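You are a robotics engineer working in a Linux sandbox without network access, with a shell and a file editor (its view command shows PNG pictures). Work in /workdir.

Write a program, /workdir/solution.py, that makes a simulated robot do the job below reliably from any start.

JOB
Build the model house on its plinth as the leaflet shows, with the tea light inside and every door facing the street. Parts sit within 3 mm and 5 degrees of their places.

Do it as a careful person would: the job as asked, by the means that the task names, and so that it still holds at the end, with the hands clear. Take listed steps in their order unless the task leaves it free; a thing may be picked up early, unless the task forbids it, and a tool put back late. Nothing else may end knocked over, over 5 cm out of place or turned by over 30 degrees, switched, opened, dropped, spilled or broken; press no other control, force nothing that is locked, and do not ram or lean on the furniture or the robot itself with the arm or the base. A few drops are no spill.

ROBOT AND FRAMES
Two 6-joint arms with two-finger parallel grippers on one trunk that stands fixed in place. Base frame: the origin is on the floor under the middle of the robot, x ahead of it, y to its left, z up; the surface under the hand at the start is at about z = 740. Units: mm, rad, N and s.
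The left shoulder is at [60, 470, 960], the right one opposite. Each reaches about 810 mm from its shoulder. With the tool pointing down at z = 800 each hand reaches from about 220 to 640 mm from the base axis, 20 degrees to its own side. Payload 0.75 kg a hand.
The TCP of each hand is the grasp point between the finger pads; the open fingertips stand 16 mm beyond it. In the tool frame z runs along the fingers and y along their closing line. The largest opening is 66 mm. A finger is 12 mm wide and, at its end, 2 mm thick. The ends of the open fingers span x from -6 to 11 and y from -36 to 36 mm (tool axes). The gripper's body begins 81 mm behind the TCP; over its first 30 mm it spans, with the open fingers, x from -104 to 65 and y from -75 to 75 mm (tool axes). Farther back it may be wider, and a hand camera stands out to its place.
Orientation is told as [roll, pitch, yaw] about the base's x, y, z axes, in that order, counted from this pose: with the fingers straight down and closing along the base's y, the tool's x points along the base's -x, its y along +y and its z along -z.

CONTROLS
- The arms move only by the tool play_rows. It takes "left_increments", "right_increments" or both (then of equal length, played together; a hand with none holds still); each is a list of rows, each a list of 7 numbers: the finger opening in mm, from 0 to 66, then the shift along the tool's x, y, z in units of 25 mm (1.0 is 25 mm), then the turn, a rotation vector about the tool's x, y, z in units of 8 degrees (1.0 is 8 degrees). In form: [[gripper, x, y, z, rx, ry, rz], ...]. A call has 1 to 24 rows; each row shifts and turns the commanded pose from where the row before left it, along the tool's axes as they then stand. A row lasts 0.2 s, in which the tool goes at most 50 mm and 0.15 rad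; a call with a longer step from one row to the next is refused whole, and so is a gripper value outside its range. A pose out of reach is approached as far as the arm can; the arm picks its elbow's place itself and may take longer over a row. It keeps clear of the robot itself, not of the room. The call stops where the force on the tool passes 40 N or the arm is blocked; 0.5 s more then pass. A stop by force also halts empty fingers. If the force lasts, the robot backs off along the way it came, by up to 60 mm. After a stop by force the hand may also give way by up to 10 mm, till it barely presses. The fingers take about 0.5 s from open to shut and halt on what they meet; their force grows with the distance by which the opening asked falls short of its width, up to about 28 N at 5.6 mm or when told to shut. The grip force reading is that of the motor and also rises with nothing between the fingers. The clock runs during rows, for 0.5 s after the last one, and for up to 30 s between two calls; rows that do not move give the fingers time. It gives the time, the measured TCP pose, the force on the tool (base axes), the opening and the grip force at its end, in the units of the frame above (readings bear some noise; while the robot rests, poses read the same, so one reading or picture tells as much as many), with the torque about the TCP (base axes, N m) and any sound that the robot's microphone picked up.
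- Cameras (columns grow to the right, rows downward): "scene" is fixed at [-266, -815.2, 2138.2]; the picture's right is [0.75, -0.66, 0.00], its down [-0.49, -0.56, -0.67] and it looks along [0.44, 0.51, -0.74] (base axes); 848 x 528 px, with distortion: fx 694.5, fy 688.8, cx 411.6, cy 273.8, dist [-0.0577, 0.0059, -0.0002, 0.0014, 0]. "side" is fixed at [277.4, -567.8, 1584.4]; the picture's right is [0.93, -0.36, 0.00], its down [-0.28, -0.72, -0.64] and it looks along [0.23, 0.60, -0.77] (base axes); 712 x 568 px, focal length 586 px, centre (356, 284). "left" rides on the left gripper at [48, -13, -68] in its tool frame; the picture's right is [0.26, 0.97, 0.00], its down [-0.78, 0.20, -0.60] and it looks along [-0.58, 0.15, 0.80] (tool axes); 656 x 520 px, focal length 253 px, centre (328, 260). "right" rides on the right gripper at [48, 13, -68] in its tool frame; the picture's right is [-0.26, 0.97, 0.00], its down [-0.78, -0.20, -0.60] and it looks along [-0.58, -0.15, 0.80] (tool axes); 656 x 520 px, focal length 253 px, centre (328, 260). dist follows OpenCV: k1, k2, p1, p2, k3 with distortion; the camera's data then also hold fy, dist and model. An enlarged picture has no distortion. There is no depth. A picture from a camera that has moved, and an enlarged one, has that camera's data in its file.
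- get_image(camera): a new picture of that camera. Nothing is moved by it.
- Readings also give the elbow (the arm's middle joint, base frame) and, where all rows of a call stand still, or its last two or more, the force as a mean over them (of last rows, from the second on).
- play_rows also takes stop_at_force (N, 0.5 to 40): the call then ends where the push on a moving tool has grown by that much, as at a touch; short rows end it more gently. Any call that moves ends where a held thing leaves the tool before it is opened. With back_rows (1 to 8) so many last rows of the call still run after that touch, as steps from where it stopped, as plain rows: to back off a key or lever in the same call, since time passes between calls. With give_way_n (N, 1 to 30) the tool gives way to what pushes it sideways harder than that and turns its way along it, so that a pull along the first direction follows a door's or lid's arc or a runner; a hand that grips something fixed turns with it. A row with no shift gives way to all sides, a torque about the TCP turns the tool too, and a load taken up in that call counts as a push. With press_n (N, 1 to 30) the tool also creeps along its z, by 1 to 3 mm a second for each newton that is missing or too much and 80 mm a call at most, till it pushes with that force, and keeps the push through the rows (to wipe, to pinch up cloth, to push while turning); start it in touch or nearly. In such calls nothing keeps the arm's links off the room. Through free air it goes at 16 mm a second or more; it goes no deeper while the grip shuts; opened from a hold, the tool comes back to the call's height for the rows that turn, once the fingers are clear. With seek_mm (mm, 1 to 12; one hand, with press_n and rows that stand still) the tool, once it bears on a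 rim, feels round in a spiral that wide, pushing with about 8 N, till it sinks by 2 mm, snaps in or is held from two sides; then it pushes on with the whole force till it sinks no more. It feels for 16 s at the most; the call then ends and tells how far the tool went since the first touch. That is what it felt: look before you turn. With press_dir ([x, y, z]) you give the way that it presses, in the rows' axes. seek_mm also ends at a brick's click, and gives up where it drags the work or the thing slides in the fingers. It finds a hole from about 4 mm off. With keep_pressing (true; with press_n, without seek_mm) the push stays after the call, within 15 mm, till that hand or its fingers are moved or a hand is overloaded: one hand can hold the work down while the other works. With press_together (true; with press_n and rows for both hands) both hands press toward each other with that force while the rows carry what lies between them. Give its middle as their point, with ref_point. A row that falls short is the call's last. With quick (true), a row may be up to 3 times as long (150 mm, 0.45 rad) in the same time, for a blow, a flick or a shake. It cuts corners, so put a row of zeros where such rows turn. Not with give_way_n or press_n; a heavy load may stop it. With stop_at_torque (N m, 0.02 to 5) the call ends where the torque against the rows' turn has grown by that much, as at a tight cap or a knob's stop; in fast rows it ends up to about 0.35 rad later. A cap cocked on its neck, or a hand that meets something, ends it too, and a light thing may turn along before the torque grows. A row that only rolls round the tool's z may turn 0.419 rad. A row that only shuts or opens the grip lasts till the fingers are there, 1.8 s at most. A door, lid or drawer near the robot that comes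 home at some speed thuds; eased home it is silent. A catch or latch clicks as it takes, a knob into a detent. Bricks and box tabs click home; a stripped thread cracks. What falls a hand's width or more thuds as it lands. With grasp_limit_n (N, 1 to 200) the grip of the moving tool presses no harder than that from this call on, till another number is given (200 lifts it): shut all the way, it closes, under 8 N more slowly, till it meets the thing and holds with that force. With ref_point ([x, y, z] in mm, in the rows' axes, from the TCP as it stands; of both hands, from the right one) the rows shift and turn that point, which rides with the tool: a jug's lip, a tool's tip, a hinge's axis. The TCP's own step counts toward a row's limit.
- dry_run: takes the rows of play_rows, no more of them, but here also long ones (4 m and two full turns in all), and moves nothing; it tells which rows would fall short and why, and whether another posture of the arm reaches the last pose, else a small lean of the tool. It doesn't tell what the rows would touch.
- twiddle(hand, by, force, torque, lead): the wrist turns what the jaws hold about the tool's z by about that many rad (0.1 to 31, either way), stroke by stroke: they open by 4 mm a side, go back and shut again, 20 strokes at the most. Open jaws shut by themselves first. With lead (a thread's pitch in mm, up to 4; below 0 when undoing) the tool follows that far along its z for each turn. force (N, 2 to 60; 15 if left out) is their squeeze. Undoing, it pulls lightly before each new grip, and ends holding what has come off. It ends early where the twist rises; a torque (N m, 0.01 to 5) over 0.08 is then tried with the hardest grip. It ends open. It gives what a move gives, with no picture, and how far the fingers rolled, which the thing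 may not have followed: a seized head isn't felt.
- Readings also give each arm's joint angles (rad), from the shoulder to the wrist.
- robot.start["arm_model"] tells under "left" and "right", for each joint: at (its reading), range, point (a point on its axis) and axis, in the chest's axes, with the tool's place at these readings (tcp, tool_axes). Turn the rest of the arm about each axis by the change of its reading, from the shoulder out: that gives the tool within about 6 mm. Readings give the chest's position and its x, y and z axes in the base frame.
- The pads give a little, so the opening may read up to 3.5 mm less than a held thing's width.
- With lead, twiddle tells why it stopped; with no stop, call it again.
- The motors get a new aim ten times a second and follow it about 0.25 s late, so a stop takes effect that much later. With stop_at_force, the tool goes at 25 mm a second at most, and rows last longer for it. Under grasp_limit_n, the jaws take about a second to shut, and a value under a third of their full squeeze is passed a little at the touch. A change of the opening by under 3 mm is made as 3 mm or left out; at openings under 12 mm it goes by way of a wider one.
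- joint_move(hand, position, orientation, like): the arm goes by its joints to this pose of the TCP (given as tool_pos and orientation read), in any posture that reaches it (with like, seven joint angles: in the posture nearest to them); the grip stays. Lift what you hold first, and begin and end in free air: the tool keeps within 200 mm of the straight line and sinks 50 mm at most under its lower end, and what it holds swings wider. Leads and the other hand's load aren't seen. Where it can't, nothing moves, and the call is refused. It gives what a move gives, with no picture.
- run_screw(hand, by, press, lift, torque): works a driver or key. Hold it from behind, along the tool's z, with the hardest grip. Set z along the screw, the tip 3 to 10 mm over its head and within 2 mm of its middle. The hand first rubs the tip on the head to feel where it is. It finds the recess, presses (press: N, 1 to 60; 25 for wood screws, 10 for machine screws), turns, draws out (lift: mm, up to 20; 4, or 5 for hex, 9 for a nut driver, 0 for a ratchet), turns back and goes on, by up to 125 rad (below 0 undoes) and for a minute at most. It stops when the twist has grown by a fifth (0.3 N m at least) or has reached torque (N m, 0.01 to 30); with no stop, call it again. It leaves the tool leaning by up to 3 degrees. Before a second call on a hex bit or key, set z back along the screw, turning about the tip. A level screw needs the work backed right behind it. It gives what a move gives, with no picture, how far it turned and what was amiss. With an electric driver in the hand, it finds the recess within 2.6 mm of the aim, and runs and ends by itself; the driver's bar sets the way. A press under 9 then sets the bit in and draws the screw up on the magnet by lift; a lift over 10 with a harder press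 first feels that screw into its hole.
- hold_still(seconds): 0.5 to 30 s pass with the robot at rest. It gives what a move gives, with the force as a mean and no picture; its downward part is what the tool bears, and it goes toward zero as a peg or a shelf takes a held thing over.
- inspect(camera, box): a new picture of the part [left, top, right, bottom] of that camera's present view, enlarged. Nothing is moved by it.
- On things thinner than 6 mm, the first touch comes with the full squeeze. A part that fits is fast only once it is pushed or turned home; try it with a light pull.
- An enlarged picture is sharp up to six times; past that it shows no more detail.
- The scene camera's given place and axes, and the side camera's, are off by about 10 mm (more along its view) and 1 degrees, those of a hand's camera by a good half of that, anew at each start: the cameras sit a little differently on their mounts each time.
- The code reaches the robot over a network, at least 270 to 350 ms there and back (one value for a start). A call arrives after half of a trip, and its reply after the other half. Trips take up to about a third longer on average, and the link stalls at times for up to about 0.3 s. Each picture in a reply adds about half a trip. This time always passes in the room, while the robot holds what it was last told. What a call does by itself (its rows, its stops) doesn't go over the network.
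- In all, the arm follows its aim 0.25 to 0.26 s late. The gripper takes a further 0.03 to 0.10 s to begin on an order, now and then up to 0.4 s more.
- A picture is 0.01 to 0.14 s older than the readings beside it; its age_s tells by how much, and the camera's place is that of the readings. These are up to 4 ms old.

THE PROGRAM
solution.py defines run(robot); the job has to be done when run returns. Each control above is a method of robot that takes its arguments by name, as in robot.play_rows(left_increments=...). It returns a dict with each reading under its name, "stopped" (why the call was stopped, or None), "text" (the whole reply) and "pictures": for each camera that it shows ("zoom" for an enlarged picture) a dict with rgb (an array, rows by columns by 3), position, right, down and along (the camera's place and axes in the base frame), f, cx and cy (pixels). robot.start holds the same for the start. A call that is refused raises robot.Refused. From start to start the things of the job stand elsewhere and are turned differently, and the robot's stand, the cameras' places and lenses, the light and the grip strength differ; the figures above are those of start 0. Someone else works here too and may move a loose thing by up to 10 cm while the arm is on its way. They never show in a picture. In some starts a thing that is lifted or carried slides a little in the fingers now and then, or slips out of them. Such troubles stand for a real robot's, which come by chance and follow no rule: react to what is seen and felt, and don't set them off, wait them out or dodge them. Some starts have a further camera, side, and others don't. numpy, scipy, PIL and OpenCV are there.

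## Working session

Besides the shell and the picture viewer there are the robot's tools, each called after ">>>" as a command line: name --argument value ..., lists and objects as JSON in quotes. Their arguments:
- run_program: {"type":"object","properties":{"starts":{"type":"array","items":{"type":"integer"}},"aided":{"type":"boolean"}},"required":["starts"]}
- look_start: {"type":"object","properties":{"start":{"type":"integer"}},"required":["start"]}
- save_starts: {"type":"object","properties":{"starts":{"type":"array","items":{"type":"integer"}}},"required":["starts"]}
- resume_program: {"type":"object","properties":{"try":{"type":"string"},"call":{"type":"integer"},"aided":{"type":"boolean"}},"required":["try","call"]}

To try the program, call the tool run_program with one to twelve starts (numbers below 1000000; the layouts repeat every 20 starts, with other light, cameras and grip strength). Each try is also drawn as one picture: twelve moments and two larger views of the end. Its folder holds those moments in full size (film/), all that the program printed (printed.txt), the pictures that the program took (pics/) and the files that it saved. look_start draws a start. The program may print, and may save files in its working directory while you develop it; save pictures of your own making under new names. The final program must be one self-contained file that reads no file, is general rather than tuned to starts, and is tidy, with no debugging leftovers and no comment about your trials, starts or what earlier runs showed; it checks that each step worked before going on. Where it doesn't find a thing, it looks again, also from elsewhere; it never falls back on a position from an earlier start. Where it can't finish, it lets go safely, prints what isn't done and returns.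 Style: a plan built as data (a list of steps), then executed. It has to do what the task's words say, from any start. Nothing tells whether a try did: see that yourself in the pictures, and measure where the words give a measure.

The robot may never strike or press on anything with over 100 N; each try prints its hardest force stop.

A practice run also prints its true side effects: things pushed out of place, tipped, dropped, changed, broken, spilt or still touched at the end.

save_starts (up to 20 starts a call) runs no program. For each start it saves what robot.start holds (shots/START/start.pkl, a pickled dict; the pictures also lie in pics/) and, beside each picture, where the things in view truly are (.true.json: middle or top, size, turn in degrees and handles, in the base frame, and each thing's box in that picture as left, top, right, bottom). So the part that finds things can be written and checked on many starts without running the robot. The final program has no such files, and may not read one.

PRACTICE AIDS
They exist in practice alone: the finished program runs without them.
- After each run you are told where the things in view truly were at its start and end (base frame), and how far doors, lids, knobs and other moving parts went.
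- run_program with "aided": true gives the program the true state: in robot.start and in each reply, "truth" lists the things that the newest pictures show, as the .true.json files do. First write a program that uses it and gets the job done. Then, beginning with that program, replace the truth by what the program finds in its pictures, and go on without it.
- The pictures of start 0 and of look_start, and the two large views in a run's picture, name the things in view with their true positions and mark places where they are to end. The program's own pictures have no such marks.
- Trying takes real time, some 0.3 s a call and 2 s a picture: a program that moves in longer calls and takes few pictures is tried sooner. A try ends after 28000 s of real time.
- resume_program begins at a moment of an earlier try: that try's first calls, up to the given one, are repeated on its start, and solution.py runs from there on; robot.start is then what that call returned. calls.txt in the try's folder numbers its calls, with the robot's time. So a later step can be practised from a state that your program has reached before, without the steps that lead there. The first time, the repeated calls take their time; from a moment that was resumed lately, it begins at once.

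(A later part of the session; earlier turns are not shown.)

```bash
cd /workdir; ls -la . src dev runs; cat src/a_base.py src/b_mesh.py
```

```text
.:
total 48
drwxr-xr-x  8 agent agent 4096 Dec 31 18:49 .
drwxr-xr-x 22 root  root  4096 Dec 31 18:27 ..
drwxr-xr-x  2 agent agent 4096 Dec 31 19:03 dev
drwxr-xr-x  2 agent agent 4096 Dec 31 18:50 pics
drwxr-xr-x  8 agent agent 4096 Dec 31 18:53 runs
drwxr-xr-x 22 agent agent 4096 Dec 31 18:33 shots
-rw-r--r--  1 agent agent  489 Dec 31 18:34 show_truth.py
-rw-r--r--  1 agent agent 7081 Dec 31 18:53 solution.py
drwxr-xr-x  2 agent agent 4096 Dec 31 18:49 src
drwxr-xr-x  3 agent agent 4096 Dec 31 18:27 start0

dev:
total 588
drwxr-xr-x 2 agent agent   4096 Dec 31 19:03 .
drwxr-xr-x 8 agent agent   4096 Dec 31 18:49 ..
-rw-r--r-- 1 agent agent    858 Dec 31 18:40 a1.py
-rw-r--r-- 1 agent agent    910 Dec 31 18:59 c1.py
-rw-r--r-- 1 agent agent    422 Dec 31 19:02 c2.py
-rw-r--r-- 1 agent agent    888 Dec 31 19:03 c3.py
-rw-r--r-- 1 agent agent   1691 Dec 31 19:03 c4.py
-rw-r--r-- 1 agent agent 515087 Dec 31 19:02 cal.pkl
-rw-r--r-- 1 agent agent    933 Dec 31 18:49 common.py
-rw-r--r-- 1 agent agent    811 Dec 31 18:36 e1.py
-rw-r--r-- 1 agent agent   1252 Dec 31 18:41 e2.py
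-rw-r--r-- 1 agent agent   1957 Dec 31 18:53 e3.py
-rw-r--r-- 1 agent agent   4079 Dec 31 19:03 explib.py
-rw-r--r-- 1 agent agent    633 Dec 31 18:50 f1.py
-rw-r--r-- 1 agent agent   1101 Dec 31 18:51 f2.py
-rw-r--r-- 1 agent agent   3104 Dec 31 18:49 fitdims.py
-rw-r--r-- 1 agent agent   1116 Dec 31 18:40 kin.py
-rw-r--r-- 1 agent agent    718 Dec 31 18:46 mont.py
-rw-r--r-- 1 agent agent    457 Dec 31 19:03 mount.pkl
-rw-r--r-- 1 agent agent   1562 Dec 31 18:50 plinthcams.pkl
-rw-r--r-- 1 agent agent   5311 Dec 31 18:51 shapes0.py

runs:
total 32
drwxr-xr-x 8 agent agent 4096 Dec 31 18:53 .
drwxr-xr-x 8 agent agent 4096 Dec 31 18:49 ..
drwxr-xr-x 4 agent agent 4096 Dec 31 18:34 002_start0
drwxr-xr-x 4 agent agent 4096 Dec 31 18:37 003_start0
drwxr-xr-x 4 agent agent 4096 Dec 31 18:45 004_start0
drwxr-xr-x 4 agent agent 4096 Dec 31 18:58 005_start0
drwxr-xr-x 4 agent agent 4096 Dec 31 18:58 005_start13
drwxr-xr-x 4 agent agent 4096 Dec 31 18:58 005_start8

src:
total 32
drwxr-xr-x 2 agent agent 4096 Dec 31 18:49 .
drwxr-xr-x 8 agent agent 4096 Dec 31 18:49 ..
-rw-r--r-- 1 agent agent 2150 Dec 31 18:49 a_base.py
-rw-r--r-- 1 agent agent 6190 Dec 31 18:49 b_mesh.py
-rw-r--r-- 1 agent agent 8221 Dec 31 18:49 c_fit.py
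"""Builds the model house on its plinth, guided by the two hand cameras."""

import itertools
from collections import namedtuple

import cv2
import numpy as np
from scipy.spatial.transform import Rotation

# ----------------------------------------------------------------------------------------------
# Rigid motions, as 4 x 4 matrices. Lengths are in mm.
# ----------------------------------------------------------------------------------------------

DEG = np.pi / 180
UP = np.array([0.0, 0.0, 1.0])


def shift(x=0.0, y=0.0, z=0.0):
    pose = np.eye(4)
    pose[:3, 3] = x, y, z
    return pose


def turn(axis, angle):
    """The turn about axis 0, 1 or 2."""
    i, j = (axis + 1) % 3, (axis + 2) % 3
    pose = np.eye(4)
    pose[i, i] = pose[j, j] = np.cos(angle)
    pose[j, i] = np.sin(angle)
    pose[i, j] = -pose[j, i]
    return pose


def frame(position, axes):
    pose = shift(*position)
    pose[:3, :3] = axes
    return pose


def inv(pose):
    return frame(-pose[:3, :3].T @ pose[:3, 3], pose[:3, :3].T)


def apply(pose, points):
    return np.asarray(points, float) @ pose[:3, :3].T + pose[:3, 3]


def nudged(pose, step):
    """The pose shifted by step[:3] and turned about its own origin by step[3:], in base axes."""
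    turned = cv2.Rodrigues(np.array(step[3:], float))[0] @ pose[:3, :3]
    return frame(pose[:3, 3] + step[:3], turned)


def gap(pose, other):
    """The step that nudges the other pose onto this one."""
    spin = Rotation.from_matrix(pose[:3, :3] @ other[:3, :3].T).as_rotvec()
    return np.concatenate([pose[:3, 3] - other[:3, 3], spin])


def apart(pose, other):
    """Distance and angle between two poses."""
    step = gap(pose, other)
    return np.linalg.norm(step[:3]), np.linalg.norm(step[3:])


def heading(pose):
    return np.arctan2(pose[1, 0] - pose[0, 1], pose[0, 0] + pose[1, 1])


def unit(vectors):
    return vectors / np.maximum(np.linalg.norm(vectors, axis=-1, keepdims=True), 1e-9)


def spread(mm, degrees):
    """Standard deviations of a pose; each argument is one number or three."""
    return np.concatenate([np.broadcast_to(mm, 3), np.broadcast_to(degrees, 3) * DEG])
# ----------------------------------------------------------------------------------------------
# Shapes: coloured faces, with sample points on their edges and on the faces themselves
# ----------------------------------------------------------------------------------------------

MATERIALS = ("table", "wood", "white", "paving", "grey", "dark", "brown", "steel", "yellow", "teal",
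             "pink", "cream", "green", "leaf", "clay", "red", "blue", "flame", "other")
ANY = MATERIALS.index("other")
CREASE, ROUND, LINE = range(3)


def oblong(x0, x1, y0, y1, z):
    return np.array([[x0, y0, z], [x1, y0, z], [x1, y1, z], [x0, y1, z]], float)


def centred(depth, width, z):
    return oblong(-depth / 2, depth / 2, -width / 2, width / 2, z)


def circle(radius, z, corners=20):
    angles = np.arange(corners) * 2 * np.pi / corners
    return np.column_stack([radius * np.cos(angles), radius * np.sin(angles), np.full(corners, z)])


class Shape:
    def __init__(self, spacing=2.5):
        self.spacing = spacing
        self.polygons, self.strokes = [], []

    def face(self, corners, material, outlined=True):
        """A convex polygon, anticlockwise as seen from outside."""
        self.polygons.append((np.array(corners, float), MATERIALS.index(material), outlined))
        return self

    def loft(self, rings, materials, top=None, bottom=None, outlined=True):
        """The skin over a row of rings, with one material for each band or for all."""
        if isinstance(materials, str):
            materials = [materials] * len(rings)
        for low, high, material in zip(rings, rings[1:], materials):
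            for i in range(len(low)):
                self.face([low[i - 1], low[i], high[i], high[i - 1]], material, outlined)
        if top:
            self.face(rings[-1], top, outlined)
        if bottom:
            self.face(rings[0][::-1], bottom, outlined)
        return self

    def print_on_end(self, x, y0, y1, z0, z1, material):
        """A printed patch on the end wall at x."""
        corners = np.array([[x, y0, z0], [x, y1, z0], [x, y1, z1], [x, y0, z1]])
        return self.face(corners[::-1] if x < 0 else corners, material)

    def stroke(self, start, end, material):
        """A thin dark line on a level face."""
        self.strokes.append((np.array(start, float), np.array(end, float), MATERIALS.index(material)))

    def finish(self):
        normals = [unit(np.cross(p, np.roll(p, -1, 0)).sum(0)) for p, _, _ in self.polygons]
        quads = [(p[[0, i, i + 1, min(i + 2, len(p) - 1)]], normal, material)
                 for (p, material, _), normal in zip(self.polygons, normals)
                 for i in range(1, len(p) - 1, 2)]
        self.quads, self.normals, self.materials = (np.array(column) for column in zip(*quads))
        corners = self.quads.reshape(-1, 3)
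        self.low, self.high = corners.min(0), corners.max(0)
        self.middle = (self.low + self.high) / 2
        self.radius = np.linalg.norm(corners - self.middle, axis=1).max()
        self.sample_edges(normals)
        self.sample_faces()
        return self

    def sample_edges(self, normals):
        owners = {}
        for (corners, material, outlined), normal in zip(self.polygons, normals):
            for a, b in zip(corners, np.roll(corners, -1, 0)) if outlined else ():
                owners[tuple(a.round(2)), tuple(b.round(2))] = a, b, normal, material
        edges = [(a, b, UP, UP, material, material, LINE) for a, b, material in self.strokes]
        done = set()
        for (key_a, key_b), (a, b, normal, material) in owners.items():
            if (key_b, key_a) in done:
                continue
            done.add((key_a, key_b))
            other_normal, other = owners.get((key_b, key_a), (a, b, normal, ANY))[2:]
            smooth = other == material and normal @ other_normal > 0.78
            if not smooth or normal @ other_normal < 0.9999:
                edges.append((a, b, normal, other_normal, material, other, ROUND if smooth else CREASE))
        samples = []
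        for a, b, *rest in edges:
            count = int(np.linalg.norm(b - a) / self.spacing + 0.637)
            samples += [(a + (b - a) * (i + 0.5) / count, unit(b - a), *rest) for i in range(count)]
        (self.points, self.tangents, self.left_normals, self.right_normals,
         self.left, self.right, self.kinds) = (np.array(column) for column in zip(*samples))

    def sample_faces(self):
        """Spots spread evenly over the faces."""
        triangles = np.concatenate([self.quads[:, :3], self.quads[:, [0, 2, 3]]])
        sides = triangles[:, 1:] - triangles[:, :1]
        areas = np.linalg.norm(np.cross(sides[:, 0], sides[:, 1]), axis=1) / 2
        count = int(np.clip(areas.sum() / 12, 300, 1500))
        chosen = np.searchsorted(np.cumsum(areas), (np.arange(count) + 0.5) / count * areas.sum())
        weights = np.arange(count)[:, None] * [0.7548777, 0.5698403] % 1
        weights = np.where(weights.sum(1, keepdims=True) > 1, 1 - weights, weights)
        self.spots = triangles[chosen, 0] + np.einsum("nk,nkd->nd", weights, sides[chosen])
        self.spot_normals = self.normals[chosen % len(self.quads)]
        self.spot_materials = self.materials[chosen % len(self.quads)]

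    def hides(self, eye, points, slack=0.05):
        """Which of the points the shape hides from the eye; all in the shape's own frame."""
        rays = points - eye
        reach = np.linalg.norm(rays, axis=1)
        along = np.clip(rays @ (self.middle - eye) / reach ** 2, 0, 1)
        near = np.linalg.norm(eye + rays * along[:, None] - self.middle, axis=1) < self.radius
        hidden = np.zeros(len(points), bool)
        heights = np.einsum("fd,fd->f", eye - self.quads[:, 0], self.normals)
        facing = heights > 0
        if near.any() and facing.any():
            quads = self.quads[facing] - eye
            walls = unit(np.cross(quads, np.roll(quads, -1, 1)))
            rays = rays[near]
            behind = rays @ self.normals[facing].T + heights[facing] < -slack
            for k in range(4):
                behind &= rays @ walls[:, k].T < 1e-6
            hidden[near] = behind.any(1)
        return hidden
```

```bash
cd /workdir; cat src/c_fit.py; cat dev/shapes0.py; cat dev/kin.py
```

```text
# ----------------------------------------------------------------------------------------------
# Fitting shapes to pictures
# ----------------------------------------------------------------------------------------------

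class Body:
    """Something with a pose, and with a belief about that pose (None: it is taken as known)."""

    def __init__(self, shape, pose, doubt=None):
        self.shape, self.pose = shape, pose
        self.believe(doubt)

    def believe(self, doubt):
        self.expected, self.doubt = self.pose, doubt
        return self


class View(Body):
    """A picture; its pose is the camera's."""

    def __init__(self, picture, pose, doubt=None, screens=(), balance=1.0):
        super().__init__(None, pose, doubt)
        self.rgb, self.f = picture["rgb"], picture["f"]
        self.centre = np.array([picture["cx"], picture["cy"]]) - 0.5
        self.size = np.array(self.rgb.shape[1::-1])
        self.screens, self.balance = screens, balance
        self.layers = {}

    def project(self, points):
        local = (points - self.pose[:3, 3]) @ self.pose[:3, :3]
        depth = np.maximum(local[..., 2], 1e-3)
        return local[..., :2] * (self.f / depth)[..., None] + self.centre, depth

    def contains(self, pixels, border=2):
        return ((pixels > border) & (pixels < self.size - 1 - border)).all(-1)

    def tones(self, blur):
        """The picture on a scale that gives shaded edges their due."""
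        if blur not in self.layers:
            tones = np.log(self.rgb.astype(np.float32) + 25)
            self.layers[blur] = cv2.GaussianBlur(tones, (0, 0), blur)
        return self.layers[blur]

    def sees(self, points, bodies):
        """Which points are in the picture, and behind neither a body nor the hand's own fingers."""
        seen = self.contains(self.project(points)[0])
        blockers = [(body.shape, body.pose) for body in bodies]
        for shape, pose in blockers + [(shape, self.pose @ pose) for shape, pose in self.screens]:
            local = inv(pose)
            seen[seen] = ~shape.hides(apply(local, self.pose[:3, 3]), apply(local, points[seen]))
        return seen


def lookup(image, pixels):
    pixels = pixels.astype(np.float32)
    return cv2.remap(image, pixels[..., 0], pixels[..., 1], cv2.INTER_LINEAR, borderMode=cv2.BORDER_REPLICATE)


class Outline:
    """The edge samples of one body that one view shows, and the image edges near them."""

    def __init__(self, view, body, bodies):
        self.view, self.body = view, body
        shape = body.shape
        to_eye = unit(apply(inv(body.pose), view.pose[:3, 3]) - shape.points)
        left = np.einsum("nd,nd->n", to_eye, shape.left_normals)
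        right = np.einsum("nd,nd->n", to_eye, shape.right_normals)
        shown = np.where(shape.kinds == ROUND, left * right < 0, np.maximum(left, right) > 0.1)
        shown &= np.abs(np.einsum("nd,nd->n", to_eye, shape.tangents)) < 0.96
        shown[shown] = view.sees(apply(body.pose, shape.points[shown]), bodies)
        self.index = np.flatnonzero(shown)
        self.left = np.where(left > 0, shape.left, ANY)[shown]
        self.right = np.where(right > 0, shape.right, ANY)[shown]
        self.outer = (left * right < 0)[shown]

    def place(self):
        self.points = apply(self.body.pose, self.body.shape.points[self.index])
        pixels, self.depth = self.view.project(self.points)
        return pixels

    def search(self, reach):
        """Rates every place within reach (mm) across each edge sample as an image edge."""
        view, shape = self.view, self.body.shape
        self.anchors = self.place()
        ahead = self.points + 0.1 * shape.tangents[self.index] @ self.body.pose[:3, :3].T
        along = unit(view.project(ahead)[0] - self.anchors)
        self.across = np.column_stack([-along[:, 1], along[:, 0]])
        self.scale = view.f / self.depth
        span = max(reach * np.median(self.scale), 3.0)
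        stride = 1 if span < 24 else 2 if span < 60 else 3
        steps = np.arange(-int(span / stride) - 3, int(span / stride) + 4) * stride
        line = self.anchors[:, None] + steps[:, None] * self.across[:, None]
        tones = view.tones(0.6 * stride)
        profile = sum(lookup(tones, line + k * stride * along[:, None]) for k in (-2, -1, 0, 1, 2)) / 5
        step = np.linalg.norm(profile[:, 3:-1] - profile[:, 1:-3], axis=2)
        ridge = (profile[:, 4:] + profile[:, :-4] - 2 * profile[:, 2:-2]).mean(2) * 1.5
        strength = np.where((shape.kinds[self.index] == LINE)[:, None], np.maximum(ridge, 0), step)
        before, peak, after = strength[:, :-2], strength[:, 1:-1], strength[:, 2:]
        bend = np.maximum(2 * peak - before - after, 1e-6)
        self.offsets = steps[3:-3] + stride * np.clip(0.5 * (after - before) / bend, -0.5, 0.5)
        self.merits = np.where((peak >= before) & (peak > after), peak ** 2 / (peak ** 2 + 0.08 ** 2), 0)
        self.merits *= view.contains(line[:, 3:-3], 1)
        self.merits *= self.colour_merit(line)

    def colour_merit(self, line):
        return 1.0

    def pull(self, width):
        """For each sample, the likely offset (px) of its image edge, and how sure the match is."""
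        moved = np.einsum("nd,nd->n", self.place() - self.anchors, self.across)
        offsets = self.offsets - moved[:, None]
        self.widths = np.hypot(width * self.scale, 0.5)
        weights = self.merits * np.exp(-0.5 * (offsets / self.widths[:, None]) ** 2)
        total = weights.sum(1)
        return (weights * offsets).sum(1) / (total + 1e-9), total / (total + 0.15)

    def slopes(self):
        """How far (px) each sample moves across its edge for a shift of it in the base frame."""
        view = self.view
        slant = (view.project(self.points)[0] - view.centre) / view.f
        local = np.column_stack([self.across, -np.einsum("nd,nd->n", self.across, slant)])
        return local * (view.f / self.depth)[:, None] @ view.pose[:3, :3].T


def fit(views, bodies, others=(), reach=3.0, finest=0.15):
    """Moves the doubtful bodies and views till the bodies' edges lie on image edges.

    The others only hide things. Gives the outlines, and leaves an error estimate on what moved.
    """
    free = [item for item in (*views, *bodies) if item.doubt is not None]
    slots = {id(item): slice(6 * i, 6 * i + 6) for i, item in enumerate(free)}
    widths = np.geomspace(reach, finest, max(2, int(np.log(reach / finest) / 0.45) + 2))
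    outlines = []
    for level, width in enumerate(widths):
        if level % 2 == 0:
            outlines = [Outline(view, body, (*bodies, *others)) for view in views for body in bodies]
            outlines = [outline for outline in outlines if len(outline.index) > 3]
            for outline in outlines:
                outline.search(2.5 * width + 0.5)
        for _ in range(4):
            hessian, gradient = np.zeros((6 * len(free),) * 2), np.zeros(6 * len(free))
            for item in free:
                slot = slots[id(item)]
                hessian[slot, slot] += np.diag(item.doubt ** -2.0)
                gradient[slot] += gap(item.expected, item.pose) / item.doubt ** 2
            for outline in outlines:
                offsets, sureness = outline.pull(width)
                slopes = outline.slopes()
                jacobian = np.zeros((len(offsets), len(gradient)))
                for item, sign in (outline.body, 1), (outline.view, -1):
                    if item.doubt is not None:
                        levers = np.cross(outline.points - item.pose[:3, 3], slopes)
                        jacobian[:, slots[id(item)]] = sign * np.hstack([slopes, levers])
                weighted = jacobian.T * (0.25 * sureness / outline.widths ** 2)
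                hessian += weighted @ jacobian
                gradient += weighted @ offsets
            covariance = np.linalg.inv(hessian)
            step = covariance @ gradient
            for item in free:
                item.pose = nudged(item.pose, 1.3 * step[slots[id(item)]])
    for item in free:
        item.covariance = covariance[slots[id(item)], slots[id(item)]]
    for outline in outlines:
        outline.misses, outline.support = outline.pull(finest)
    return outlines
def plinth_shape(P):
    s=Shape(4.0)
    h=P['h']; r=P['road']
    s.loft([centred(150,130,-h),centred(150,130,0)],'brown')
    s.face(oblong(-75,-75+r,-65,65,0),'grey').face(oblong(-75+r,75,-65,65,0),'paving')
    for i in range(9):
        s.stroke([-75+r,P['gy0']+i*P['gy'],0],[75,P['gy0']+i*P['gy'],0],'paving')
        s.stroke([P['gx0']+i*P['gx'],-65,0],[P['gx0']+i*P['gx'],65,0],'paving')
    s.face(centred(P['hole'],P['hole'],0.06)+[P['hx'],P['hy'],0],'dark')
    c=np.array([P['sx'],0,0])
    s.loft([centred(P['sl']-2*P['pl'],P['sw'],0)+c,centred(P['sl']-2*P['pl'],P['sw'],P['sh'])+c],'wood',top='wood')
    s.face(circle(P['sr'],P['sh']+0.06,24)+c,'paving')
    for k in(-1,1):
        o=c+[k*(P['sl']-P['pl'])/2,0,0]
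        s.loft([centred(P['pl'],P['sw'],0)+o,centred(P['pl'],P['sw'],P['ph']-P['cz'])+o,centred(P['pl']-2*P['ch'],P['sw']-2*P['ch'],P['ph'])+o],'wood',top='wood')
    return s.finish()
PL=dict(h=26,road=12,gy0=-52,gy=13,gx0=-60,gx=15,hole=8.3,hx=-50,hy=-48,sx=22,sl=72.4,sw=42.4,sh=5,sr=15.8,pl=18.6,ch=1.5,cz=1.5,ph=8)
def storey_shape(P,kind='teal'):
    s=Shape(); w=P['w']; L=P['L']; W=P['W']; H=46
    s.loft([centred(L,W,0),centred(L,W,H),centred(L-2*w,W-2*w,H),centred(L-2*w,W-2*w,0),centred(L,W,0)],kind)
    x=-L/2-P['lift']
    if kind=='yellow':
        s.print_on_end(x,-P['a'],P['a'],P['a0'],P['a1'],'red')
        s.print_on_end(x,-P['b'],P['b'],P['b0'],P['b1'],'grey')
        s.print_on_end(x,-P['b'],P['b'],0,P['b0'],'cream')
    else:
        s.print_on_end(x,-P['a'],P['a'],P['a0'],P['a1'],'white')
        s.print_on_end(x,-P['b'],-P['c'],0,P['b1'],'green').print_on_end(x,P['c'],P['b'],0,P['b1'],'green')
        s.print_on_end(x,-P['c'],P['c'],0,P['b1'],'cream')
    return s.finish()
SY=dict(w=3,L=80,W=50,lift=0.1,a=22,a0=35,a1=43,b=20,b0=21,b1=33)
ST=dict(w=3,L=80,W=50,lift=0.1,a=19,a0=38.5,a1=41.5,b=17.5,b1=38,c=8)
def floor_shape(P):
    s=Shape(); z0=P['z0']; z1=z0+P['t']; W=P['W']/2; xf=P['xf']; xb=P['xb']
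    s.loft([oblong(xf,xb,-W,W,z0),oblong(xf,xb,-W,W,z1)],'white',top='white',bottom='white')
    s.loft([centred(P['sl'],P['sw'],z1),centred(P['sl'],P['sw'],z1+P['ph']-P['cz']),centred(P['sl']-2*P['ch'],P['sw']-2*P['ch'],z1+P['ph'])],'wood',top='wood')
    r=P['r']; zt=z1+P['rh']; i=P['ri']
    for x0,x1,y0,y1 in ((xf+i,xf+i+r,-W+i,W-i),(xf+i+r,P['xe'],-W+i,-W+i+r),(xf+i+r,P['xe'],W-i-r,W-i)):
        s.loft([oblong(x0,x1,y0,y1,zt-P['rt']),oblong(x0,x1,y0,y1,zt)],'dark',top='dark')
    return s.finish()
FL=dict(z0=6,t=5,W=54,xf=-66,xb=42,sl=72.2,sw=42.2,ph=8,cz=1.5,ch=1.5,r=1.6,rh=12,ri=0.2,xe=-42,rt=1.6)
def roof_shape(P):
    s=Shape(); z0=P['z0']; z1=z0+P['t']; z2=z1+P['h']; L=P['L']; W=P['W']; w=P['w']; m=P['m']/2
    s.loft([centred(L,W,z0),centred(L,W,z1),centred(L,W,z2)],['white','grey'],bottom='white')
    for k in(-1,1):
        a,b=sorted((0,k*L/2)); c,d=sorted((k*m,k*(L/2-w)))
        s.loft([oblong(a,b,-W/2,W/2,z2),oblong(c,d,-W/2+w,W/2-w,z2),oblong(c,d,-W/2+w,W/2-w,z2-P['d'])],'grey',top='white')
    return s.finish()
RF=dict(z0=7,t=4,h=8,L=84,W=54,w=3,m=3,d=8)
def hut_shape(P):
    s=Shape(); D=P['D']; W=P['W']; H=P['H']
    s.loft([centred(D,W,0),centred(D,W,H)],'white',bottom='white')
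    s.loft([centred(P['rD'],P['rW'],H),centred(P['rD'],P['rW'],H+P['e']),centred(P['top'],P['rW'],P['rH'])],'red',top='red',bottom='red')
    s.print_on_end(-D/2-0.1,-P['a'],P['a'],0,P['a1'],'green').print_on_end(-D/2-0.2,-P['b'],P['b'],P['b0'],P['b1'],'cream')
    return s.finish()
HT=dict(D=36,W=46,H=30,rD=38,rW=48,e=1,top=2,rH=42.5,a=10,a1=27,b=6,b0=16,b1=24)
def tank_shape(P):
    s=Shape()
    s.loft([centred(P['D'],P['W'],0),centred(P['D'],P['W'],P['H'])],'blue',top='blue',bottom='blue')
    T=shift(0,0,P['zc'])@turn(0,np.pi/2)
    s.loft([apply(T,circle(r,z)) for r,z in((3,-P['l']-P['dome']),(P['r'],-P['l']),(P['r'],P['l']),(3,P['l']+P['dome']))],'steel',top='steel',bottom='steel')
    s.loft([circle(P['cr'],P['c0'],10),circle(P['cr'],P['c1'],10)],'blue',top='blue')
    return s.finish()
TK=dict(D=36,W=46,H=12,zc=26,r=14,l=20,dome=3,cr=5,c0=39,c1=42)
def trough_shape(P):
    s=Shape()
    s.loft([centred(P['D'],P['W'],0),centred(P['D'],P['W'],P['H'])],'clay',top='clay',bottom='clay')
    c=circle(1,0,16); c=np.sign(c)*np.abs(c)**P['n']
    s.loft([c*[P['a']*k,P['b']-P['a']*(1-k),0]+[0,0,z] for k,z in((1,P['H']),(0.95,(P['H']+P['top'])/2),(0.6,P['top']))],'leaf',top='leaf')
    return s.finish()
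TR=dict(D=21,W=46,H=22,a=9.5,b=22,top=30,n=0.6)
def tea_shape(P):
    s=Shape()
    s.loft([circle(P['r'],0,24),circle(P['r'],P['H'],24)],'white',top='white',bottom='white')
    s.loft([circle(P['f0'],P['H'],10),circle(P['f1'],P['z1'],10),circle(P['f2'],P['z2'],10)],'flame',top='flame')
    return s.finish()
TE=dict(r=15,H=20,f0=2.5,f1=4.3,z1=25,f2=0.8,z2=36)
def lamp_shape(P):
    s=Shape()
    prof=[(P['r0'],14),(P['r0'],P['z0']),(P['r1'],P['z0']+2),(P['r1']-P['tap'],P['z1']),(P['r2'],P['z1']+3),(P['r2']-P['tap2'],P['z2']),(P['r3'],P['z2']),(P['r4'],P['z3']),(P['r5'],P['z3']),(1,P['z4'])]
    s.loft([circle(r,z,10) for r,z in prof],['dark']*6+['cream','dark','dark'],top='dark')
    s.loft([centred(P['b'],P['b'],-2),centred(P['b'],P['b'],14)],'wood',top='wood')
    return s.finish()
LP=dict(r0=7.5,z0=17,r1=5.5,tap=0.5,z1=44,r2=3.5,tap2=0.3,z2=100,r3=5.5,r4=9,z3=113,r5=10.5,z4=121,b=26)
import numpy as np
from scipy.spatial.transform import Rotation as Rot
def rz(a): c,s=np.cos(a),np.sin(a); return np.array([[c,-s,0],[s,c,0],[0,0,1.]])
def ry(a): c,s=np.cos(a),np.sin(a); return np.array([[c,0,s],[0,1.,0],[-s,0,c]])
def rx(a): c,s=np.cos(a),np.sin(a); return np.array([[1.,0,0],[0,c,-s],[0,s,c]])
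SH={'left':np.array([60,470,960.]),'right':np.array([60,-470,960.])}
L1=np.hypot(300,60); A1=np.arctan2(60,300); L2=300.; L3=199.75
def fk(h,q):
    R1=rz(q[0]); w=SH[h]+R1@(ry(q[1])@[60,0,300]+ry(q[1]+q[2])@[0,0,L2])
    R=R1@ry(q[1]+q[2])@rz(q[3])@ry(q[4])@rz(q[5])
    return w+R[:,2]*L3,R
def ik(h,p,R):
    w=p-R[:,2]*L3-SH[h]; q1=np.arctan2(w[1],w[0]); r=np.hypot(w[0],w[1]); d=np.hypot(r,w[2])
    if d>L1+L2: return None
    e=np.arccos((d*d-L1*L1-L2*L2)/(2*L1*L2)); q2=np.arctan2(r,w[2])-np.arctan2(L2*np.sin(e),L1+L2*np.cos(e))-A1; q3=e+A1
    M=(rz(q1)@ry(q2+q3)).T@R
    return np.array([q1,q2,q3,np.arctan2(M[1,2],M[0,2]),np.arccos(M[2,2]),np.arctan2(M[2,1],-M[2,0])])
def qread(h,d):
    q=np.array(d[h+'_joint angles'])[[0,1,3,4,5,6]]
    return q*([-1,1,1,-1,1,-1] if h=='left' else 1)
```

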